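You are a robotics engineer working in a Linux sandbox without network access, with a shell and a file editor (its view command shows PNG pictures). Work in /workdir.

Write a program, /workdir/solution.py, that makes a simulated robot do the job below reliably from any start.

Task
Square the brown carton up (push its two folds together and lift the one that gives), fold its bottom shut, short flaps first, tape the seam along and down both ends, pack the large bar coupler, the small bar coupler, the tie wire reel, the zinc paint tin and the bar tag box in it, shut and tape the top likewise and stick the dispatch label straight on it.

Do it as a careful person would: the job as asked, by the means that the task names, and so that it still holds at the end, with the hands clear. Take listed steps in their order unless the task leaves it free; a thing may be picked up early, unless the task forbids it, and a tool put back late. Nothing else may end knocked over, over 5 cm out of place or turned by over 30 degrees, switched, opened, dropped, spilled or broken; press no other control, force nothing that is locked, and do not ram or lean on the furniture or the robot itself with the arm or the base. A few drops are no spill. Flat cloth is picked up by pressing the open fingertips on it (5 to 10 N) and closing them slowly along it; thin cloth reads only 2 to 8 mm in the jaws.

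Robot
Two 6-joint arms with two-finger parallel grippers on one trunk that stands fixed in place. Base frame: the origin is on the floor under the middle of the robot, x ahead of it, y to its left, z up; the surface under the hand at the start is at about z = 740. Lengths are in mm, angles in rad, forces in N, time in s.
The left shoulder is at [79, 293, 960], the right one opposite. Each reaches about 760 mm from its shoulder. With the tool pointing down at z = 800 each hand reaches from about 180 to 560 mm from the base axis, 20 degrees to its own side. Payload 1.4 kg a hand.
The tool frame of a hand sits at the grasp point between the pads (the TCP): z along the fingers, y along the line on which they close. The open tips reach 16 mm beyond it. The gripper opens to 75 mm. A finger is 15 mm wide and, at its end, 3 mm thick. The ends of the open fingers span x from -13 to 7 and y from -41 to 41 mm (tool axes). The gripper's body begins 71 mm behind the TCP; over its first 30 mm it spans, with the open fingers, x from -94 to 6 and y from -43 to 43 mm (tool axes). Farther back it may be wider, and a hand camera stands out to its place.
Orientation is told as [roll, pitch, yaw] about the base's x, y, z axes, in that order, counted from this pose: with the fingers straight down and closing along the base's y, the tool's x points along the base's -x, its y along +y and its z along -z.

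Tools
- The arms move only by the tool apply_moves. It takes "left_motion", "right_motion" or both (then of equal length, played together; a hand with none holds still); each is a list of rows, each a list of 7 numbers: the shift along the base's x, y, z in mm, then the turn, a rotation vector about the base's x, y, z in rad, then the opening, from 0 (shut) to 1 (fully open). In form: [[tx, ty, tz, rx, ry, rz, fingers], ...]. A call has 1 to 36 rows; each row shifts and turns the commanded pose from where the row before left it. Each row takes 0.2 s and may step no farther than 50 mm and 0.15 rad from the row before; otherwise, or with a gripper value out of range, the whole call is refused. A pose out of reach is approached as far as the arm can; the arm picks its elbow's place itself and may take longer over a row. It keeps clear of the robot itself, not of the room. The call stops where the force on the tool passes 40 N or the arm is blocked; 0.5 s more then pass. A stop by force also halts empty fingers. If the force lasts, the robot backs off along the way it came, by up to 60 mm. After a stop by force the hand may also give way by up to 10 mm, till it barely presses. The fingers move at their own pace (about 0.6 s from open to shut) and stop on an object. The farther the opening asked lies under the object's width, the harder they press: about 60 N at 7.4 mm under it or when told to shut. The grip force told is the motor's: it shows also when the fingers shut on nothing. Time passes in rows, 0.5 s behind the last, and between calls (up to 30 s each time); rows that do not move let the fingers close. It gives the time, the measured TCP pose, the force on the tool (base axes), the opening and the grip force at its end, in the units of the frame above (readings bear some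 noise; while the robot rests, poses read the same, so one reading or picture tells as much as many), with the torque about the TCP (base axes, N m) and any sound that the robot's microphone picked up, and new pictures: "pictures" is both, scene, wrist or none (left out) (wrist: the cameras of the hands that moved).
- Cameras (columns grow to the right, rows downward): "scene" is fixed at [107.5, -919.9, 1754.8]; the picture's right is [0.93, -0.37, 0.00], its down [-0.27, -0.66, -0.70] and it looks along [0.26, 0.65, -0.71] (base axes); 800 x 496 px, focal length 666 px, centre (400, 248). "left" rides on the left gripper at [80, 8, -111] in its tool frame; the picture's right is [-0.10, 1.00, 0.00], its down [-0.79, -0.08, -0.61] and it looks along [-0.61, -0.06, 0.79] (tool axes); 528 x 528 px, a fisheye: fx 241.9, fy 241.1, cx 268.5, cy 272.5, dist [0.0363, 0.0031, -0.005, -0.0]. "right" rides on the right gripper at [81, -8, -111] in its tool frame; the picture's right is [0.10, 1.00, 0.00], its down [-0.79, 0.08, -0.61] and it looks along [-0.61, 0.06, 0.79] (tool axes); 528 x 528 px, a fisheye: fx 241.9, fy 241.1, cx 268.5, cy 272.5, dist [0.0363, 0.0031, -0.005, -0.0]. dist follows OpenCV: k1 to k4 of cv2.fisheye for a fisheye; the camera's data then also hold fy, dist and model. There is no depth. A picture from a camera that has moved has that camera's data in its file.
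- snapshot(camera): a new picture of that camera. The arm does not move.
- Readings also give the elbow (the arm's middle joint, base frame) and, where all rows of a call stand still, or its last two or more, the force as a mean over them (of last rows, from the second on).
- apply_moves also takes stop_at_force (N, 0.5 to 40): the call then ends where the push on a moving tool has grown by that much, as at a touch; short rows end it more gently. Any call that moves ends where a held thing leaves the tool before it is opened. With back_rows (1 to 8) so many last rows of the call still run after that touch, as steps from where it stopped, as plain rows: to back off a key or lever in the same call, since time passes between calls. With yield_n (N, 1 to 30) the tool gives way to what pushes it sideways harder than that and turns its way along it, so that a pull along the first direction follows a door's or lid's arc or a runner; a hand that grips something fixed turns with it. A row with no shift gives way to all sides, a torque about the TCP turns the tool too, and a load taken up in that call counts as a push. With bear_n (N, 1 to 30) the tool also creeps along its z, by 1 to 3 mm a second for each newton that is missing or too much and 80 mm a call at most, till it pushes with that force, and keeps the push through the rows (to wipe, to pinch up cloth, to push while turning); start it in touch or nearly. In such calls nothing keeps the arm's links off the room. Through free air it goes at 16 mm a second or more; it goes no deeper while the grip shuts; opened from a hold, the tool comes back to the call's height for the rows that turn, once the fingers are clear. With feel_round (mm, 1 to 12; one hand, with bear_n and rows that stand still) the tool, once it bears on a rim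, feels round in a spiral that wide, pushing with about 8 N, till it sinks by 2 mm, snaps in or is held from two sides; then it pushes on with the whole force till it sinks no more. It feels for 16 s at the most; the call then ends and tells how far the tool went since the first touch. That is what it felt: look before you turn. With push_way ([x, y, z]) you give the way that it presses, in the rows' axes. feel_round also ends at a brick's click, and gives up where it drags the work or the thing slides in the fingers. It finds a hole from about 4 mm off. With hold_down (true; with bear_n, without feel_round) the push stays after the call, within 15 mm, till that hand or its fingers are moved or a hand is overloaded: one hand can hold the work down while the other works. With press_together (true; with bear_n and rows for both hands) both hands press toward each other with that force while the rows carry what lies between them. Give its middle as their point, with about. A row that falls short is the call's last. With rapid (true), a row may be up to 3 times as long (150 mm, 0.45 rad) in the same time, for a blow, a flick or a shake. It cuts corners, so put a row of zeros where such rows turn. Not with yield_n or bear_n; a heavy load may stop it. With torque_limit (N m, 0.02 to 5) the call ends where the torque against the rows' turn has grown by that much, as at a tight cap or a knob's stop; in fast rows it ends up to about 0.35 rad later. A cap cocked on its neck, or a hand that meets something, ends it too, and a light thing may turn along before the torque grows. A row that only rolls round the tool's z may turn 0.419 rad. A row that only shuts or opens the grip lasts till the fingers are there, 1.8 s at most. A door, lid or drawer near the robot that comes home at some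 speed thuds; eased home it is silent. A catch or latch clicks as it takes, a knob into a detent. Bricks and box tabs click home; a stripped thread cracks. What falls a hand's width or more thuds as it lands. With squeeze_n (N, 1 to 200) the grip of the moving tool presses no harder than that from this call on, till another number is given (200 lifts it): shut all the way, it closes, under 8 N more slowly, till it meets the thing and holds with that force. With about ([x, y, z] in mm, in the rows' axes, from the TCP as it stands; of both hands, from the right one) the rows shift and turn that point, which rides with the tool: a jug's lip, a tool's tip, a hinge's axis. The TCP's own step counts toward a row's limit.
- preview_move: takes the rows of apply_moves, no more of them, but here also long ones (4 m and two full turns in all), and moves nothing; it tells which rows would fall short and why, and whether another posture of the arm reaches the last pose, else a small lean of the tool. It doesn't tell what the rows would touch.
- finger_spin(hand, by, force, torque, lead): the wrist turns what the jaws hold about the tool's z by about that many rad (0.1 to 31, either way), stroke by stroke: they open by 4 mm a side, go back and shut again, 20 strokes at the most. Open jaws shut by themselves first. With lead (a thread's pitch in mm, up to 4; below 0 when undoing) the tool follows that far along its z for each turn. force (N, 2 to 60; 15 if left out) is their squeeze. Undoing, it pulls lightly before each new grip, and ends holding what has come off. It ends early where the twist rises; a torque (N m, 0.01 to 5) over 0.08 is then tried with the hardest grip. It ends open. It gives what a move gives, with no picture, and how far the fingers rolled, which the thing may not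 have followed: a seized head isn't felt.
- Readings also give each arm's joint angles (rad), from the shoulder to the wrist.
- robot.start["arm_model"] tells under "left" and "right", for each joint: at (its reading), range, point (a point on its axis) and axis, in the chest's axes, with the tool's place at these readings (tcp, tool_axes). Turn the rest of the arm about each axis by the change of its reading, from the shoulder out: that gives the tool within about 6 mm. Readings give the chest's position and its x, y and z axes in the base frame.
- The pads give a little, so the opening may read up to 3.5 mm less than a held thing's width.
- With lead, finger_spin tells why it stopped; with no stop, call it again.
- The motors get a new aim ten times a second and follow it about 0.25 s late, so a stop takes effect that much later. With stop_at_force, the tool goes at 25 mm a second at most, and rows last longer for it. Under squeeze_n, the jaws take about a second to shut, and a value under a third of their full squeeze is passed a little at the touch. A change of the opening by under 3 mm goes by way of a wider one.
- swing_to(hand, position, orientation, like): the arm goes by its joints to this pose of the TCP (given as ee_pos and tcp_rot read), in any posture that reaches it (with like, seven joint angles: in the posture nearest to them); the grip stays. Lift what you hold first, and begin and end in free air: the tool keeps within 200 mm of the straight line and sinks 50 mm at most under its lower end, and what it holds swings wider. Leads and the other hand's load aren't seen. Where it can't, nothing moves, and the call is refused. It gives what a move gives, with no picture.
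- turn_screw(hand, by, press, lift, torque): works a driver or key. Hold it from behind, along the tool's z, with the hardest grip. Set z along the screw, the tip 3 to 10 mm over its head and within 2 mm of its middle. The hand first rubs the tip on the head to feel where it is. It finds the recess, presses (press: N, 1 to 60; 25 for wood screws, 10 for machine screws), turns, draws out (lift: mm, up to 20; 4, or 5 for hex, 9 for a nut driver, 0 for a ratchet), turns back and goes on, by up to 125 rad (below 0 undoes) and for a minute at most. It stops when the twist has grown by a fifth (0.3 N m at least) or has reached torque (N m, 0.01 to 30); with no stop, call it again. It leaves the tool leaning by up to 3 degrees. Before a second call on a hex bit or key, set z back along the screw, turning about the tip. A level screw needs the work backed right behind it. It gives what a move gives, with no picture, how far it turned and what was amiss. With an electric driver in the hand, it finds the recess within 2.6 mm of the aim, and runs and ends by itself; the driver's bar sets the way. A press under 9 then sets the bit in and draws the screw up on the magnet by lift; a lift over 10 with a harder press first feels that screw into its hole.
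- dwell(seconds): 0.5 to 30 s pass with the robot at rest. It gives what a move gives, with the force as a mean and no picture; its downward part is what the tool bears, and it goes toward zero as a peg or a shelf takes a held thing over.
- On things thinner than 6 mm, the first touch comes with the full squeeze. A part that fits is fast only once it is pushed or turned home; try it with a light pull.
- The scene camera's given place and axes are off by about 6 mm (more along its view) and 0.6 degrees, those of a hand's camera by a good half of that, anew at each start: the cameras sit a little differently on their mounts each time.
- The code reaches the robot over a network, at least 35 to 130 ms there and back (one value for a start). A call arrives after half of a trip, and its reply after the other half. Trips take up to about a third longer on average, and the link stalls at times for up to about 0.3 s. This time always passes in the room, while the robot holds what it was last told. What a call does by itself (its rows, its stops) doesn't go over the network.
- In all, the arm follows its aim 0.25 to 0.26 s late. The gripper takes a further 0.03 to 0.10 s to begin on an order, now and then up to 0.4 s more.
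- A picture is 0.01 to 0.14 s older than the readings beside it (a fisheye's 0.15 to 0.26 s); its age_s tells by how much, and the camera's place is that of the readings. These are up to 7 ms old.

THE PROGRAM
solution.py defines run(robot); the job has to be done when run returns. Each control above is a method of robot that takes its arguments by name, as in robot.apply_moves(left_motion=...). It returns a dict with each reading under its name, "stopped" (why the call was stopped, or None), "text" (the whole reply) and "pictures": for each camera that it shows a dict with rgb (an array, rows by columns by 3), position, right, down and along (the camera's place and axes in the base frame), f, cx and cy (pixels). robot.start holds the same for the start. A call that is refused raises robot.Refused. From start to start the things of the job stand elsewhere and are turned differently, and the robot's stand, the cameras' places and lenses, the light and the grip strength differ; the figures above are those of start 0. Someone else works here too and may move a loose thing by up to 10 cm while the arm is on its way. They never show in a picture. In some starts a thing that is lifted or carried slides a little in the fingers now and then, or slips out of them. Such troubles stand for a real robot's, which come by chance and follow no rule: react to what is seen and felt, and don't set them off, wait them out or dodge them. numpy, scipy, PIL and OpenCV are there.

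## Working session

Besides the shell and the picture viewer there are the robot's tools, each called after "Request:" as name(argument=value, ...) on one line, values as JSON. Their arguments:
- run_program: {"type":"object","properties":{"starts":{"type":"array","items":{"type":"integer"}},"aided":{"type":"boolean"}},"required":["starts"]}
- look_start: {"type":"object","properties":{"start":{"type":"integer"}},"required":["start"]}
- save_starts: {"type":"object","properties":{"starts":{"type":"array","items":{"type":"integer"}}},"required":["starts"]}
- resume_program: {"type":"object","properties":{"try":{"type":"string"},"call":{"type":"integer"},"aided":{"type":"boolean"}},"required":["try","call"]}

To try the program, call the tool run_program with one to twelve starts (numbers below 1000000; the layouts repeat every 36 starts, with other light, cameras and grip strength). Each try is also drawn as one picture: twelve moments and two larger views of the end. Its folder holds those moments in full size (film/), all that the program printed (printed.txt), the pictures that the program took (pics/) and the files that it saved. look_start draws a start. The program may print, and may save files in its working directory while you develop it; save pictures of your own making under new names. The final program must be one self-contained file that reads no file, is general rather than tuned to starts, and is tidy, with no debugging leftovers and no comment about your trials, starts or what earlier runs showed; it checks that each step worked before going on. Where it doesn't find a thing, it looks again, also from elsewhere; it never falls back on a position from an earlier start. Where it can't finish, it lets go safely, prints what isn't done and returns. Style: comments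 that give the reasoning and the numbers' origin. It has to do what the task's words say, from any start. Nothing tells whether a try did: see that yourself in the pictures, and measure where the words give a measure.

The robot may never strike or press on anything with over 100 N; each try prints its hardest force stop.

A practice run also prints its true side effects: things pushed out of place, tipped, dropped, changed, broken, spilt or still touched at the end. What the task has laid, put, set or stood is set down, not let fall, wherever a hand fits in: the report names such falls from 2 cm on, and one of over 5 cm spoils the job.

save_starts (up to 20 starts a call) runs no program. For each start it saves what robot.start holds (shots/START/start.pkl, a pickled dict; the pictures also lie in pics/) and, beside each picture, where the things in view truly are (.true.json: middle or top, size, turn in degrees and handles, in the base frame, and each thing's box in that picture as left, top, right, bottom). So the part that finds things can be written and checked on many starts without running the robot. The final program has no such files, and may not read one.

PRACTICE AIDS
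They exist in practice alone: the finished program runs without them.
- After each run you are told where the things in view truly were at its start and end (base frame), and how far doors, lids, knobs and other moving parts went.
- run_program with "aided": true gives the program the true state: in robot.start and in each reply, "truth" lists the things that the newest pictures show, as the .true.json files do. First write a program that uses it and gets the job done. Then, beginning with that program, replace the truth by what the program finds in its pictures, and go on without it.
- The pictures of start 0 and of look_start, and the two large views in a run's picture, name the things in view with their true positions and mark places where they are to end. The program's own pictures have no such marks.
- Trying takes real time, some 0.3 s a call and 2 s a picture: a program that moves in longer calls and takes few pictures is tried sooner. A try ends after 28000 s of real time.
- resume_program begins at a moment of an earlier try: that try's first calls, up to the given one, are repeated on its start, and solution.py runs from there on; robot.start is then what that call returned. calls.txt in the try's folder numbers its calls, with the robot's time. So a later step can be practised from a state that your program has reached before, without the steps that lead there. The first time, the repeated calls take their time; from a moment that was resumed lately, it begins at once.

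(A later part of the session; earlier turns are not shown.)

```bash
cd /workdir; ls; ls dev
```

```text
dev
pics
runs
shots
solution.py
start0
tmp
cal1.py
cal2.py
cal3.py
cam.py
crop.py
drv.py
gun.py
kin.py
last.sh
lay.py
mk.sh
mont.py
p1.py
p10.py
p11.py
p12.py
p13.py
p14.py
p15.py
p16.py
p17.py
p18.py
p19.py
p2.py
p20.py
p21.py
p22.py
p3.py
p4.py
p5.py
p6.py
p7.py
p8.py
p9.py
```

```bash
cd /workdir; cat dev/kin.py dev/cam.py dev/drv.py dev/gun.py dev/mk.sh dev/last.sh
```

```text
import numpy as np, math, time, pickle
from scipy.spatial.transform import Rotation as Rot
DOWN=np.diag([-1.,1.,-1.])
def rv(v): return Rot.from_rotvec(np.asarray(v,float)).as_matrix()
def Rx(a): return rv([math.radians(a),0,0])
def Ry(a): return rv([0,math.radians(a),0])
def Rz(a): return rv([0,0,math.radians(a)])
def logR(R): return Rot.from_matrix(R).as_rotvec()
def rpyR(r): return Rot.from_euler('xyz',r).as_matrix()@DOWN
def Rrpy(R): return Rot.from_matrix(R@DOWN).as_euler('xyz')
SIDE={'left':1.0,'right':-1.0}
QLO=np.array([-2.583,-1.535,0.035,-1.535,0.035,-2.059]); QHI=np.array([3.019,2.059,3.054,1.535,3.106,2.059])
UPPER,FORE,FORE_BEND,WRIST,HAND,CRANK,CHEST=264.0,252.24,0.2402,74.0,166.2,44.1,960.0
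def _ry(a):
    c,s=math.cos(a),math.sin(a); return np.array([[c,0,s],[0,1,0],[-s,0,c]])
def _rz(a):
    c,s=math.cos(a),math.sin(a); return np.array([[c,-s,0],[s,c,0],[0,0,1]])
def _rx(a):
    c,s=math.cos(a),math.sin(a); return np.array([[1,0,0],[0,c,-s],[0,s,c]])
def chain(h,q):
    s=-SIDE[h]
    A=_rz(s*q[0]); p1=np.array([60,300*SIDE[h],CHEST])+20*A[:,0]
    p2=p1+UPPER*(A@_ry(q[1]))[:,2]
    p3=p2+FORE*(A@_ry(q[1]+q[2]-FORE_BEND))[:,2]
    B=A@_ry(q[1]+q[2]+q[3]); p4=p3+WRIST*B[:,2]
    R=B@_rx(s*(q[4]-math.pi/2))@_rz(s*q[5])
    return p1,p2,p3,p4,p4+HAND*R[:,2]+CRANK*R[:,0],R,B
def fk(h,q): return chain(h,q)[4:6]
def ik(h,p,R):
    s=-SIDE[h]
    w=np.asarray(p,float)-HAND*R[:,2]-CRANK*R[:,0]-[60,300*SIDE[h],CHEST]
    az=math.atan2(w[1],w[0]); L=_rz(-az)@R
    pitch=math.atan2(L[0,2],L[2,2])
    if pitch<-0.8: pitch+=2*math.pi
    lean=-math.asin(max(-1,min(1,L[1,2])))
    M=_rx(-lean)@_ry(-pitch)@L; roll=math.atan2(M[1,0],M[0,0])
    r=math.hypot(w[0],w[1])-20-WRIST*math.sin(pitch); z=w[2]-WRIST*math.cos(pitch)
    c=(r*r+z*z-UPPER**2-FORE**2)/(2*UPPER*FORE)
    if abs(c)>1: return None
    e=math.acos(c)
    q1=math.atan2(r,z)-math.atan2(FORE*math.sin(e),UPPER+FORE*c)
    q2=e+FORE_BEND
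    return np.array([s*az,q1,q2,pitch-q1-q2,math.pi/2+s*lean,s*roll])
def margin(h,p,R):
    q=ik(h,p,R)
    if q is None: return -1.0
    return float(min((q-QLO).min(),(QHI-q).min(),q[2]-FORE_BEND-0.2))
def unit(v):
    v=np.asarray(v,float); return v/np.linalg.norm(v)
def axes(z,x=None,y=None):
    z=unit(z)
    if x is not None: y=unit(np.cross(z,x)); x=np.cross(y,z)
    else: x=unit(np.cross(y,z)); y=np.cross(z,x)
    return np.column_stack([x,y,z])
import numpy as np, cv2, json, pickle
from PIL import Image
def project(c,P):
    P=np.asarray(P,float); d=P-np.asarray(c['position'])
    x=d@np.asarray(c['right']); y=d@np.asarray(c['down']); z=d@np.asarray(c['along'])
    if c.get('model')=='fisheye':
        r=np.hypot(x,y)+1e-9; t=np.arctan2(r,z); k=c['dist']
        td=t*(1+k[0]*t**2+k[1]*t**4+k[2]*t**6+k[3]*t**8)
        return np.stack([c['cx']+c['f']*td*x/r, c['cy']+c['fy']*td*y/r],-1)
    z=np.where(z>1,z,1e-3)
    return np.stack([c['cx']+c['f']*x/z, c['cy']+c['f']*y/z],-1)
def ray(c,uv):
    uv=np.asarray(uv,float)
    x=(uv[...,0]-c['cx'])/c['f']; y=(uv[...,1]-c['cy'])/c.get('fy',c['f'])
    if c.get('model')=='fisheye':
        td=np.hypot(x,y)+1e-9; t=td.copy(); k=c['dist']
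        for _ in range(10): t=td/(1+k[0]*t**2+k[1]*t**4+k[2]*t**6+k[3]*t**8)
        v=np.stack([np.sin(t)*x/td,np.sin(t)*y/td,np.cos(t)],-1)
    else:
        v=np.stack([x,y,np.ones_like(x)],-1); v/=np.linalg.norm(v,axis=-1,keepdims=True)
    return v@np.array([c['right'],c['down'],c['along']])
def onz(c,uv,z):
    d=ray(c,uv); p=np.asarray(c['position']); return p+d*((z-p[2])/d[...,2])[...,None]
def ortho(c,x0,x1,y0,y1,z,s=1.0):
    X,Y=np.meshgrid(np.arange(x1,x0,-s),np.arange(y1,y0,-s),indexing='ij')
    uv=project(c,np.stack([X,Y,np.full_like(X,z)],-1)).astype(np.float32)
    return cv2.remap(c['rgb'],uv[...,0],uv[...,1],cv2.INTER_CUBIC)
def load(p):
    c=json.load(open(p.replace('.png','.json'))); c['rgb']=np.array(Image.open(p).convert('RGB')); return c
def tri(obs):
    A=np.zeros((3,3));b=np.zeros(3)
    for c,uv in obs:
        d=ray(c,uv);M=np.eye(3)-np.outer(d,d);A+=M;b+=M@np.asarray(c['position'])
    return np.linalg.solve(A,b)
np.set_printoptions(precision=1,suppress=True,linewidth=200)
HANDS=('left','right')
def grav(h,q):
    def U(q):
        p1,p2,p3,p4,p,R,B=chain(h,q)
        return 9.81e-3*(1.47*(p1+p2)[2]/2+0.98*(p2+p3)[2]/2+0.47*(p3+0.8*(p4-p3))[2]+0.4*(p4+20*R[:,2])[2]+0.6*(p4+80*R[:,2])[2])
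    return -np.array([(U(q+1e-5*e)-U(q))/1e-5 for e in np.eye(6)])
CAL={'right':(np.radians([0.27,-0.42,0.06,-0.4,1.13,1.03]),np.array([0.37,0.79,0.81])*1.745,np.radians([-0.06,-0.57,0.22])),
     'left':(np.radians([0.28,0.19,-0.61,0.96,-1.0,0.87]),np.array([4.89,2.36,-1.11])*1.745,np.radians([0.21,-0.73,0.3]))}
def dq(h,q): return CAL[h][0]+math.radians(0.14)*grav(h,q)*[0,.3,.6,1,0,0]
def toread(h,p,R):
    q=ik(h,p-CAL[h][1],rv(-CAL[h][2])@R)
    if q is None: raise ValueError(f'unreachable {h} {p}')
    return fk(h,q-dq(h,q))
def totrue(h,p,R):
    q=ik(h,p,R); p,R=fk(h,q+dq(h,q)); return p+CAL[h][1],rv(CAL[h][2])@R
KJ=np.array([80,80,80,10,10,10.])
def jac(h,q):
    p,R=fk(h,q); J=np.zeros((6,6))
    for i in range(6):
        p1,R1=fk(h,q+1e-5*np.eye(6)[i]); J[:3,i]=(p1-p)/1e-5/1000; J[3:,i]=logR(R1@R.T)/1e-5
    return J
Z6=np.zeros(6)
def W(F,r=(0,0,0)):
    F=np.array(F,float); return np.r_[F,np.cross(np.array(r)/1000,F)]
def tocmd(h,p,R,w):
    q=ik(h,p-CAL[h][1],rv(-CAL[h][2])@R)
    if q is None: raise ValueError(f'unreachable {h} {p}')
    return fk(h,q-dq(h,q)+jac(h,q).T@w/KJ)
class Drv:
    def __init__(s,robot):
        s.r=robot; s.o=robot.start; s.P={};s.R={};s.G={}; s.W={}; s.T={}; s.n=0; s.log=[]
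        for h in HANDS: s.sync(h); s.G[h]=min(1,max(0,s.o[h+'_finger_gap']/75)) if s.o[h+'_finger_force']<3 else 0
        if 'INIT' in globals():
            s.P,s.R,s.W,s.G=[{h:np.array(v) if isinstance(v,list) else v for h,v in x.items()} for x in INIT[:4]]; s.n=INIT[4]; s.T=INIT[5]; s.log=[{}]*s.n
        s.note(s.o)
    def note(s,o):
        for t in o.get('truth',[]) or []: s.T[t['name'].replace('brown carton ','')]=t
        s.log.append({k:v for k,v in o.items() if k not in('pictures',)})
        s.log[-1]['drv']=[{h:np.array(v).tolist() for h,v in x.items()} for x in(s.P,s.R,s.W,s.G)]+[len(s.log)-1,dict(s.T)]
    def save(s): pickle.dump(s.log,open('log.pkl','wb'))
    def pose(s,h): return totrue(h,np.array(s.o[h+'_ee_pos']),rpyR(s.o[h+'_tcp_rot']))
    def sync(s,h): s.P[h],s.R[h]=s.pose(h); s.W[h]=Z6
    def snap(s,*cs):
        for c in cs:
            o=s.r.snapshot(camera=c); s.note(o); s.n+=1
        return o['pictures'][c]
    def play(s,paths,tag='',**k):
        n=max(len(v) for v in paths.values())
        for h in paths: paths[h]=list(paths[h])+[paths[h][-1]]*(n-len(paths[h]))
        for h in paths:
            m=min(margin(h,*tocmd(h,p,R,w)) for p,R,g,w in paths[h])
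            if m<0: print('!! margin',tag,h,m,ik(h,*paths[h][-1][:2]))
        for i in range(0,n,36):
            a={}
            for h,pa in paths.items():
                rows=[]
                for p,R,g,w in pa[i:i+36]:
                    p0,R0=tocmd(h,s.P[h],s.R[h],s.W[h]);p1,R1=tocmd(h,p,R,w); s.W[h]=w; rows.append([*map(float,p1-p0),*map(float,logR(R1@R0.T)),float(g)]); s.P[h],s.R[h],s.G[h]=p,R,g
                a[h+'_motion']=rows
            s.o=o=s.r.apply_moves(**a,**k); s.note(o); s.n+=1
            odd={x:y for x,y in o.items() if x not in('stopped','text','time_s','truth','pictures','chest position','chest axes') and not x.startswith(('left_','right_')) and 'joints allow' not in x and 'stop' not in x}
            if odd or o['stopped']: print('   **',o['stopped'],odd)
            if o['stopped']: break
        for h in paths:
            p,R=s.pose(h)
            print(f'{s.n} {tag} {h[0]} tip',I(p+R@TIP),'e',I(p-s.P[h]),I(np.degrees(logR(R@s.R[h].T))),'F',I(o[h+'_wrist_force']),*(['gap',o[h+'_finger_gap']] if 0<o[h+'_finger_gap']<74 else []))
            if o['stopped'] or any('out of reach' in x for x in o): s.sync(h); s.log.pop(); s.note(o)
        return o
    def line(s,h,ways,v=30,w=0.12):
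        out=[];p0,R0,g0,f0=s.P[h],s.R[h],s.G[h],s.W[h]
        for wy in ways:
            p,R,g,f=(list(wy)+[None,None,None])[:4]; f=f0 if f is None else f
            p=p0 if p is None else np.array(p,float); R=R0 if R is None else R; g=g0 if g is None else g
            r=logR(R@R0.T); n=int(max(1,np.ceil(np.linalg.norm(p-p0)/v),np.ceil((np.linalg.norm(r)+np.linalg.norm(f-f0)*0.03)/w)))
            out+=[(p0+(p-p0)*t,rv(r*t)@R0,g,f0+(f-f0)*t) for t in np.arange(1,n+1)/n]; p0,R0,g0,f0=p,R,g,f
        return out
    def jline(s,h,p,R,g=None,v=35,w=0.12):
        q0=ik(h,s.P[h],s.R[h]);q1=ik(h,p,R); g=s.G[h] if g is None else g
        n=1
        while True:
            ps=[fk(h,q0+(q1-q0)*t) for t in np.arange(n+1)/n]
            if all(np.linalg.norm(a[0]-b[0])<=v and np.linalg.norm(logR(a[1]@b[1].T))<=w for a,b in zip(ps,ps[1:])): break
            n+=1
        return [(a,b,g,s.W[h]) for a,b in ps[1:]]
    def go(s,h,p=None,R=None,g=None,v=30,tag='',**k): return s.play({h:s.line(h,[(p,R,g)],v)},tag,**k)
    def jgo(s,h,p,R,g=None,tag='',**k): return s.play({h:s.jline(h,np.array(p,float),R,g)},tag,**k)
    def rel(s,h,d,**k): return s.go(h,s.P[h]+np.array(d,float),**k)
    def state(s):
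        c=s.T.get('brown carton',{})
        cur={t['name'].replace('brown carton ','') for t in s.log[-1].get('truth',[])}
        print('      carton',c.get('centre'),c.get('yaw'),c.get('tilt'),' '.join(f"{''.join(w[0] for w in n.split())}={t['now']:.{1 if 'wall' in n else 0}f}{'' if n in cur else '?'}" for n,t in sorted(s.T.items(),key=lambda a:a[0].split()[::-1]) if 'now' in t))

class Fake:
    """dry run: kinematics only"""
    def __init__(s,start): s.start=dict(start); s.o=dict(start)
    def apply_moves(s,**k):
        o=dict(s.o)
        for h in HANDS:
            p=np.array(o[h+'_ee_pos']);R=rpyR(o[h+'_tcp_rot'])
            for r in k.get(h+'_motion',[]):
                assert np.linalg.norm(r[:3])<50 and np.linalg.norm(r[3:6])<0.15,r
                p=p+r[:3];R=rv(r[3:6])@R
            o[h+'_ee_pos']=p;o[h+'_tcp_rot']=Rrpy(R)
        s.o=o;return o
    def snapshot(s,camera): return {'pictures':{camera:None}}
    def dwell(s,seconds): return s.o
def run(robot):
    import sys,io
    so=sys.stdout; sys.stdout=f=open('out.txt','w')
    d=Drv(robot)
    try: exp(d)
    except SystemExit: print('ABORT')
    finally:
        d.save(); f.close(); sys.stdout=so
TIP=np.array([-1,0,16.])
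def at(p,R,t=TIP): return np.array(p,float)-R@t
def tip(d,h): p,R=d.pose(h); return p+R@TIP
def tips(d): print('      tips',tip(d,'left'),tip(d,'right'))
def wait(d,t):
    d.o=d.r.dwell(seconds=t);d.note(d.o);d.n+=1;print(d.n,'t',d.o['time_s'],'F',d.o['left_wrist_force'],d.o['right_wrist_force'])
def lw(d):
    d.snap('scene');d.state()
def wp(p,R,F=(0,0,0),g=0): return (at(p,R),R,g,W(F,R@TIP))
def mv(d,l=None,r=None,v=20,**k):
    o=d.play({h:d.line(h,w,v) for h,w in(('left',l),('right',r)) if w},**k);return o
def sn(a): return math.sin(math.radians(a))
def cs(a): return math.cos(math.radians(a))
def I(v): return ','.join(f'{x:.0f}' for x in v)
def cone(s,p,i=32): return Ry(-p)@Rx(s*(90-i))@DOWN
def cen(d,n,df): return np.array(d.T[n]['centre']) if not isinstance(d.r,Fake) else np.array(df,float)
def need(d,ok):
    if not isinstance(d.r,Fake) and not ok(): d.snap('left','right'); raise SystemExit
def ang(d,n): return d.T[n]['now']
def frame(d,df):
    """box frame from truth: origin = middle of the upper rim, x away from robot, y to the left"""
    if isinstance(d.r,Fake): c,yaw=np.array(df[:3],float),df[3]
    else:
        l,r=np.array(d.T['left wall']['centre']),np.array(d.T['right wall']['centre']);c=(l+r)/2+[0,0,51];yaw=math.degrees(math.atan2(r[0]-l[0],l[1]-r[1]))
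    print('   frame',c,round(yaw,1))
    return (lambda x,y,z:c+Rz(yaw)@np.array([x,y,z],float)),Rz(yaw)
from scipy.optimize import minimize
def near(h,p,R,m=.15,t=TIP):
    def mg(v):
        Q=rv(v)@R; P=p-Q@t
        if ik(h,P,Q) is None:
            w=P-HAND*Q[:,2]-CRANK*Q[:,0]-[60,300*SIDE[h],CHEST]; return -.3-np.linalg.norm(w)/500
        return margin(h,P,Q)
    if mg(np.zeros(3))>=m: return R
    r=minimize(lambda v:v@v+10*max(0,m-mg(v)),np.zeros(3),method='Nelder-Mead',options=dict(initial_simplex=np.r_[np.zeros((1,3)),np.eye(3)*.3]))
    return rv(r.x)@R
def wn(h,p,R,F=(0,0,0),g=0): return wp(p,near(h,np.array(p,float),R,.25),F,g)
N=Ry(-90)@DOWN
ROL=np.array([185,34,-7.]); COM=np.array([62,-15,0.])
C0=np.array([459,-167.5,929]);Y=Rz(9)
def gp(y,z,psi,fy=0,fz=0,x=0):
    R=Y@Rx(psi-90)@N
    return (C0+Y@[x,y,z]-R@ROL,R,0,W([0,0,4.0],R@COM)+W(Y@[0,fy,fz],R@ROL))
def G(d,*w,v=8,pic=True):
    o=d.play({'right':d.line('right',list(w),v)});need(d,lambda:not o['stopped'])
    p,R=d.pose('right'); print('     roller',I(Y.T@(p+R@ROL-C0)),'T',d.o['right_ft_torque'],'lF',I(d.o['left_wrist_force']))
    if pic: lw(d); print('     ',[(t['name'],t['centre'],t.get('size')) for t in d.log[-1].get('truth',[]) if 'tape' in t['name'] and 'gun' not in t['name']])
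#!/bin/bash
# mk.sh exp.py [run-dir call] : build solution.py and dry-run it for reach
cd /workdir; cat dev/kin.py dev/drv.py $1 > solution.py
cd tmp; python3 - $2 $3 <<'P'
import sys,runpy,pickle
if len(sys.argv)>2:
    L=pickle.load(open(f'/workdir/runs/{sys.argv[1]}/log.pkl','rb'))[:int(sys.argv[2])+1]; st=dict([o for o in L if 'left_ee_pos' in o][-1]); st.pop('drv',0)
    open('/workdir/solution.py','a').write('INIT='+repr(L[-1]['drv'])+'\n')
else: st=pickle.load(open('/workdir/runs/009_start4/log.pkl','rb'))[0]
m=runpy.run_path('/workdir/solution.py')
m['run'](m['Fake'](st))
P
grep '!!' out.txt; echo built
#!/bin/bash
cd /workdir/runs; r=$(ls | tail -1); echo $r; cat $r/out.txt; cd $r/pics; python3 /workdir/dev/mont.py /workdir/tmp/a.png ${1:-4} ${2:-420} $(ls *.png | grep -v ^000 | tail -n ${3:-12})
```

```bash
cd /workdir; for f in p6 p9 p10 p12 p14 p13; do echo "#### $f"; cat dev/$f.py; done
```

```text
#### p6
def exp(d):
    G=Rz(-158)@DOWN
    RL=axes([0.2,-1,-0.05],x=[0,0,-1]);RL=Rz(-70)@Ry(-50)@DOWN
    d.play({'right':d.jline('right',np.array([464,-595,860.]),G,.7),'left':d.jline('left',np.array([380,0,900.]),RL,1)});d.snap('right')
    d.go('right',[464,-595,760],v=15);d.snap('right');print(d.T.get('red tape gun'))
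    d.go('right',g=0);wait(d,1);print(d.o['right_ft_torque']);d.snap('right');print(d.T.get('red tape gun'))
    d.go('right',[464,-595,850],v=10);wait(d,1);print(d.o['right_ft_torque']);d.snap('right');print(d.T.get('red tape gun'))
    N=Ry(-90)@DOWN
    d.jgo('right',[500,-450,1030],Rx(-70)@N);d.snap('right');print(d.o['right_ft_torque'],d.T.get('red tape gun'))
    d.jgo('right',[470,-330,1030],N);d.snap('right','left','scene');print(d.o['right_ft_torque'],d.T.get('red tape gun'))
    print(d.T.keys())
#### p9
def lw(d):
    d.snap('scene');d.state(); return d.T.get('left wall',{}).get('now',0)
def exp(d):
    RL=Rx(-33)@Ry(-10)@DOWN; RR=Rx(33)@Ry(-10)@DOWN; X=432
    def wp(p,R,F=(0,0,0)): return (at(p,R),R,0,W(F,R@TIP))
    def both(l,r,v=20,**k): 
        o=d.play({'left':d.line('left',[l],v),'right':d.line('right',[r],v)},**k);tips(d);return o
    d.play({'left':d.jline('left',at([X,-5,820],RL),RL,0),'right':d.jline('right',at([X,-455,820],RR),RR,0)})
    both(wp([X,-5,748],RL),wp([X,-455,748],RR))
    both(wp([X,-5,740],RL,(0,0,-3)),wp([X,-455,740],RR,(0,0,-3)),4)
    zl=tip(d,'left')[2];zr=tip(d,'right')[2]
    z=zr+7
    both(wp([X,-22,zl],RL,(0,0,-1)),wp([X,-450,z],RR),5)
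    for i in range(2):
        z+=zr+7-tip(d,'right')[2]
        both(wp([X,-24,zl],RL,(0,0,-1)),wp([X,-446+4*i,z],RR),5)
    both(wp([X,-26,zl],RL,(0,-3,-2)),wp([X,-432,z],RR,(0,3,0)),5);lw(d)
    both(wp([X,-26,zl],RL,(0,-6,-3)),wp([X,-432,z],RR,(0,6,0)),5);lw(d)
    for f in(6,9,12,15,18,21):
        both(wp([X,-26,zl],RL,(0,-f,-3)),wp([X,-432,z+25],RR,(0,f,.5-f*.075)),5);wait(d,1)
        if lw(d)>6: break
    d.snap('left','right')
#### p10
def lw(d):
    d.snap('scene');d.state(); return d.T.get('left wall',{}).get('now',0)
def exp(d):
    RL=Rx(-33)@Ry(-10)@DOWN; RR=Rx(33)@Ry(-10)@DOWN; X=432
    def wp(p,R,F=(0,0,0)): return (at(p,R),R,0,W(F,R@TIP))
    def both(l,r,v=20,**k): 
        o=d.play({'left':d.line('left',l,v),'right':d.line('right',r,v)},**k);tips(d);return o
    def arc(t,f):
        t=math.radians(t); C=np.array([X,-262-170*math.cos(t),743.5+170*math.sin(t)]); u=unit([X,-25,743.5]-C)
        return wp([X,-26,738],Rx(-max(0,math.degrees(t)-88))@RL,(0,-f*u[1]*.7,-2)),wp(C,Rx(math.degrees(t)*.1)@RR,u*f)
    t0=11
    for t,f in((20,8),(35,6),(50,5),(70,4),(90,4),(105,4),(120,4)):
        w=[arc(x,f) for x in np.linspace(t0,t,4)[1:]];t0=t
        both([a for a,b in w],[b for a,b in w],8);wait(d,1);lw(d)
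    d.snap('left','right')
#### p12
def cone(s,p,i=32): return Ry(-p)@Rx(s*(90-i))@DOWN
def exp(d):
    X=432
    def A(a,f=2.5,up=1.5): return wp([X,-265+240*cs(a),741+240*sn(a)],Rx(-33-a*.5)@Ry(-10)@DOWN,(0,-f,up))
    C=lambda F:wp([X,-262,914],Rx(40)@Ry(-10)@DOWN,F)
    mv(d,[A(0,2.5,0)],[C((0,0,-5))]);lw(d)
    for a in(15,30,48):
        mv(d,[A(x,2.5-a*.02,1.5-a*.02) for x in np.linspace(a-12,a,5)],v=10);lw(d)
    mv(d,[A(x,1,0) for x in np.linspace(45,3,12)],v=12);lw(d)
    mv(d,[wp([X,5,830],cone(-1,60))],[wp([X,-275,935],cone(1,40))]);lw(d)
    mv(d,None,[wp([X,-310,920],cone(1,50)),wp([X,-300,830],cone(1,60))]);lw(d)
#### p14
def lev(s,p,i=40): return Ry(50-p)@axes(cone(s,50,i)[:,2],y=[0,0,s])
def exp(d):
    X=432
    def A(a,f=2.5,up=1.5): return wp([X,-265+240*cs(a),741+240*sn(a)],Rx(-33-a*.6)@Ry(-10)@DOWN,(0,-f,up))
    C=lambda F:wp([X,-262,914],Rx(40)@Ry(-10)@DOWN,F)
    mv(d,[A(0,2.5,0)],[C((0,0,-5))])
    mv(d,[A(a,2.5-a*.02,1.5-a*.01) for a in np.linspace(3,50,18)],v=14);lw(d)
    mv(d,[A(x,1,0) for x in np.linspace(47,2,16)],v=22)
    mv(d,[wp([X,-5,790],lev(-1,50))],[wp([X,-296,910],Rx(40)@Ry(-10)@DOWN,(0,0,-.5)),wp([X,-325,930],cone(1,30))],v=8)
    mv(d,None,[wp([X,-365,910],lev(1,50)),wp([X,-355,850],lev(1,50)),wp([X,-320,790],lev(1,50))]);lw(d)
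    l,r=cen(d,'left wall',[460,-30,828]),cen(d,'right wall',[460,-274,828]);need(d,lambda:ang(d,'right wall')>68);l[1]+=8;r[1]+=8;print(l,r)
    def H(x,z,p,f,up=.55,o=0): return wp([l[0]+x,l[1]+o,z],lev(-1,p),(0,-f,up)),wp([r[0]+x,r[1]-o,z],lev(1,p),(0,f,up))
    def go(*h,v=12): mv(d,[a for a,b in h],[b for a,b in h],v=v);lw(d)
    go(H(-35,779,55,0,0,8))
    go(H(-35,779,55,1,0),H(-35,779,55,2,0),H(-35,779,55,2.5,0))
    def T(a): return H(-35-min(a,65)*.95+max(0,a-65)*3,740+172*sn(a)+38*cs(a),55-min(a,50)*.6,2.5)
    for a in(20,45,70,90): go(*[T(x) for x in np.linspace(a-15,a,4)])
    need(d,lambda:d.T['brown carton']['tilt']>80)
    go(H(-22,908,25,2.5,0),H(-22,908,25,0,0,0),H(-22,908,25,0,0,25))
    l,r=cen(d,'left wall',[440,-30,876]),cen(d,'right wall',[440,-274,876]);print(l,r)
    def S(a,f=0,o=0):
        out=[]
        for s,c in((-1,l),(1,r)):
            R=Rz(s*(70 if s<0 else 65))@Ry(-(65-max(0,a-60)*.42))@DOWN
            n=np.array([0,s*cs(a),-sn(a)])
            out.append(wp(np.array([c[0],c[1]+2*s,923.5])+60*np.array([0,s*sn(a),cs(a)])-n*(5+o),R,n*f))
        return out
    go(S(0,0,25),v=25)
    for a in(30,60,90,125): go(*[S(x) for x in np.linspace(a-25,a,4)]);wait(d,1)
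    go(S(100),S(70,0,10));d.snap('left','right')
#### p13
def cone(s,p,i=32): return Ry(-p)@Rx(s*(90-i))@DOWN
def exp(d):
    def H(x,z,p,f,up=.55,o=0): return wp([x,-44+o,z],cone(-1,p),(0,-f,up)),wp([x+3,-290-o,z],cone(1,p),(0,f,up))
    def go(*h,v=12): mv(d,[a for a,b in h],[b for a,b in h],v=v);lw(d)
    go(H(424,828,60,0,0,6))
    go(H(424,828,60,1,0),H(424,828,60,2,0),H(424,828,60,2.5,0))
    def T(a): return H(424-min(a,55)*.8+max(0,a-55)*1.5,740+172*sn(a)+88*cs(a),60-max(0,a-45)*.7,2.5)
    for a in(20,45,70,90): go(*[T(x) for x in np.linspace(a-15,a,4)])
    go(H(432,908,28,2.5,0),H(432,908,28,0,0,0),H(432,908,28,0,0,25));d.snap('left','right')
```

```bash
cd /workdir; for f in p16 p18 p20 p21; do echo "#### $f"; cat dev/$f.py; done; cat dev/lay.py; python3 dev/lay.py | head -50
```

```text
#### p16
def lev(s,p,i=40): return Ry(50-p)@axes(cone(s,50,i)[:,2],y=[0,0,s])
def exp(d):
    def go(*h,v=12): mv(d,[a for a,b in h],[b for a,b in h],v=v);lw(d)
    def H(x,f,o=0,up=0,sk=9): return wp([x-sk,-39+o,876],lev(-1,50),(0,-f,up)),wp([x+sk,-282-o,876],lev(1,50),(0,f,up))
    go(H(500,0,25),H(547,0,15),v=25)
    go(H(547,1),H(547,2.5),H(547,2.5,0,.4))
    go(H(450,2.5,0,.4,0))
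    go(H(450,0,0,0,0),H(450,0,25,0,0))
    l,r=cen(d,'left wall',[450,-39,876]),cen(d,'right wall',[450,-282,876]);print(l,r)
    def S(a,f=0,o=0):
        out=[]
        for s,c in((-1,l),(1,r)):
            R=Rz(s*(70 if s<0 else 65))@Ry(-(65-max(0,a-60)*.42))@DOWN
            n=np.array([0,s*cs(a),-sn(a)])
            out.append(wp(np.array([c[0],c[1]+2*s,923.5])+60*np.array([0,s*sn(a),cs(a)])-n*(5+o),R,n*f))
        return out
    go(S(0,0,25),v=25)
    for a in(30,60,90): go(*[S(x) for x in np.linspace(a-25,a,4)]);wait(d,1)
    go(S(60),S(30,0,10))
    go(S(60),S(80),S(100),S(110),S(125));wait(d,1)
    go(S(100),S(70),S(40,0,10));d.snap('left','right')
#### p18
def exp(d):
    B,Y=frame(d,[452.5,-162.5,927,8.3])
    def go(*h,v=12): mv(d,[a for a,b in h],[b for a,b in h],v=v);lw(d)
    def S(a,f=0,o=0,r=62):
        out=[]
        for h,s in(('left',-1),('right',1)):
            R=Y@Rz(s*90)@Ry(-min(60,170-a))@DOWN
            n=Y@np.array([0,s*cs(a),-sn(a)])
            out.append(wn(h,B(-20,-s*(120-r*sn(a)),r*cs(a)-3.5)-n*(5+o),R,n*f))
        return out
    go(S(50,0,5),S(70,1),S(90,2),S(110,3),S(125,3.5))
    for a in(140,155,168): go(*[S(x,x*.028) for x in np.linspace(a-10,a,3)])
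    d.snap('left','right')
    go(*[S(x,max(0,(x-90)*.05)) for x in np.linspace(160,60,11)],v=20);d.snap('left','right')
#### p20
N=Ry(-90)@DOWN
def exp(d):
    B,Y=frame(d,[455,-164,927,8.])
    def P(s,a,g,F=0,o=0,r=62):
        R=Y@Ry(-s*a)@Rz(-90)@Ry(-90+(12 if s>0 else 0))@DOWN; p=B(s*(87-r*sn(a)),92+o,r*cs(a))
        h=B(s*87,40,0)-at(p,R)
        return (at(p,R),R,g,W((0,0,-F),R@TIP)+np.r_[0,0,0,Y@[0,-s*min(a/60,1)*.5*(F>0),0]])
    def go(*w,v=12): mv(d,list(w),v=v);print('      T',d.o['left_ft_torque']);lw(d)
    d.play({'right':d.line('right',[wn('right',B(-20,-160,60),Rz(65)@Ry(-50)@DOWN),wn('right',B(-20,-230,60),Rz(40)@Ry(-50)@DOWN)]),'left':d.line('left',[wp(B(-20,150,62),d.R['left']),P(-1,0,.6,0,55)],20)})
    for s in(-1,1):
        go(P(s,0,.6,0,55),P(s,0,.6),P(s,0,.6),P(s,0,.6),P(s,0,0),P(s,0,0),P(s,0,0),P(s,0,0),v=20)
        a0=0
        for a in(30,60,70,80): go(*[P(s,x,0,5.5) for x in np.linspace(a0,a,5)]);a0=a
        go(P(s,65,0,3),P(s,45,0,0),P(s,45,.35),P(s,45,.35),P(s,45,.35),P(s,45,.35,0,55))
        B,Y=frame(d,[455,-164,927,8.])
    RL=Y@Rz(-90)@Ry(-45)@DOWN;RR=d.R['right']
    go(wn('left',B(0,140,90),RL,g=1),wn('left',B(0,75,80),RL,g=1),wn('left',B(0,75,55),RL,g=1),v=20)
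    go(*[wn('left',B(0,75,2+68*cs(a)),RL,(0,0,-(a-45)/45*8),(87-68*sn(a))/37.5) for a in range(50,91,5)])
    d.snap('left')
    need(d,lambda:ang(d,'back bottom flap')>80 and ang(d,'front bottom flap')>80)
    G=Rz(-158)@DOWN
    d.jgo('right',[400,-420,1000],RR)
    d.jgo('right',[464,-595,860],G,.7)
    d.go('right',[464,-595,760],v=15)
    d.go('right',g=0);wait(d,1)
    d.go('right',[464,-595,850],v=10)
    d.jgo('right',[500,-560,1030],Rx(-70)@N);d.snap('right');lw(d)
#### p21
N=Ry(-90)@DOWN
ROL=np.array([185,34,-7.]); COM=np.array([62,-15,0.])
C0=np.array([459,-167.5,929]);Y=Rz(9)
def gp(y,z,psi,fy=0,fz=0,x=0):
    R=Y@Rx(psi-90)@N
    return (C0+Y@[x,y,z]-R@ROL,R,0,W([0,0,4.0],R@COM)+W(Y@[0,fy,fz],R@ROL))
def G(d,*w,v=8,pic=True):
    o=d.play({'right':d.line('right',list(w),v)});need(d,lambda:not o['stopped'])
    p,R=d.pose('right'); print('     roller',I(Y.T@(p+R@ROL-C0)),'T',d.o['right_ft_torque'],'lF',I(d.o['left_wrist_force']))
    if pic: lw(d); print('     ',[(t['name'],t['centre'],t.get('size')) for t in d.log[-1].get('truth',[]) if 'tape' in t['name'] and 'gun' not in t['name']])
def exp(d):
    B=lambda *p:C0+Y@np.array(p,float)
    G(d,gp(-300,-20,70),gp(-190,-60,108),gp(-145,-60,108),v=25,pic=False)
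    G(d,gp(-134,-60,108),gp(-132,-60,108,3),gp(-132,-60,108,3,.5),gp(-132,-12,108,3,.7),v=5,pic=False)
    G(d,gp(-132,-4,106,1.2,.7),*[gp(-120-12*cs(a),12*sn(a),105-a*.1,cs(a)+.7*sn(a),.7*cs(a)-sn(a)) for a in(0,15,30,45,60,75,90)],gp(-112,12,95,.7,-1),v=4,pic=False)
    G(d,gp(-105,12,95,.7,-3),gp(10,12,90,.7,-3),v=6)
    RL=Y@Rz(-90)@Ry(-45)@DOWN;R2=Y@Rz(-115)@Ry(-55)@DOWN
    mv(d,[wn('left',B(0,68,2),RL,g=.55),wn('left',B(10,90,25),RL,g=.55)],v=10);lw(d)
    mv(d,[wn('left',B(68,100,20),R2),wn('left',B(68,100,2),R2),wn('left',B(68,100,0),R2,(0,0,-7))],v=10);lw(d);print(d.R['left'])
    G(d,gp(20,12,60,.7,-3),gp(40,12,25,.7,-3),gp(110,12,20,.7,-3),v=6);d.snap('left')
    G(d,gp(118,12,20,.7,-1.2),*[gp(122+12*sn(a),12*cs(a),20,.7*cs(a)-sn(a),-.7*sn(a)-cs(a)) for a in(0,15,30,45,60,75,90)],gp(134,-8,20,-1,-.7),v=4,pic=False)
    G(d,gp(134,-15,20,-3,-.7),gp(134,-60,20,-3,-.7),v=5);d.snap('left')
    G(d,gp(134,-60,45,-3,-.7),v=5)
    G(d,gp(145,-60,45),gp(200,-50,45),v=8)
    G(d,gp(200,40,45),gp(0,70,80),gp(-250,40,90),v=20);d.snap('left')
import json,glob,numpy as np,cv2,pickle
L={}
for s in range(36):
    T={}
    for f in glob.glob(f'/workdir/shots/{s}/pics/*.true.json'):
        for t in json.load(open(f))['things']: T[t['name']]=t
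    L[s]=T
pickle.dump(L,open('/workdir/tmp/lay.pkl','wb'))
if __name__=='__main__':
    S=0.19;W,H=int(1400*S),int(900*S);M=np.full((H*6,W*6,3),255,np.uint8)
    for s,T in L.items():
        im=np.full((H,W,3),255,np.uint8)
        def px(p): return (int((550-p[1])*S),int((950-p[0])*S))
        def rect(t,u0,u1,v,col):
            a=np.radians(t['yaw']);u=np.array([np.cos(a),np.sin(a)]);w=np.array([-u[1],u[0]]);c=np.array(t['centre'][:2])
            cv2.fillPoly(im,[np.array([px(c+u*i+w*j) for i,j in((u0,-v),(u1,-v),(u1,v),(u0,v))])],col)
        for x in(200,400,600,800): cv2.line(im,px((x,550)),px((x,-850)),(225,225,225))
        for y in range(-800,600,200): cv2.line(im,px((0,y)),px((950,y)),(225,225,225) if y else (150,150,150))
        for n,t in T.items():
            if n=='brown carton': rect(t,-120,290,136,(90,140,190))
            elif 'size' in t and 'centre' in t: rect(t,-t['size'][0]/2,t['size'][0]/2,t['size'][1]/2,{'red tape gun':(0,0,220),'label feeder':(60,60,60),'dispatch label':(200,200,0),'leaflet':(200,200,200)}.get(n,(0,150,0)))
        for y in(300,-300): cv2.circle(im,px((60,y)),4,0,-1)
        cv2.putText(im,str(s),(3,14),0,.5,0);cv2.rectangle(im,(0,0),(W,H),0)
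        M[s//6*H:s//6*H+H,s%6*W:s%6*W+W]=im
    cv2.imwrite('/workdir/tmp/a.png',M)
```

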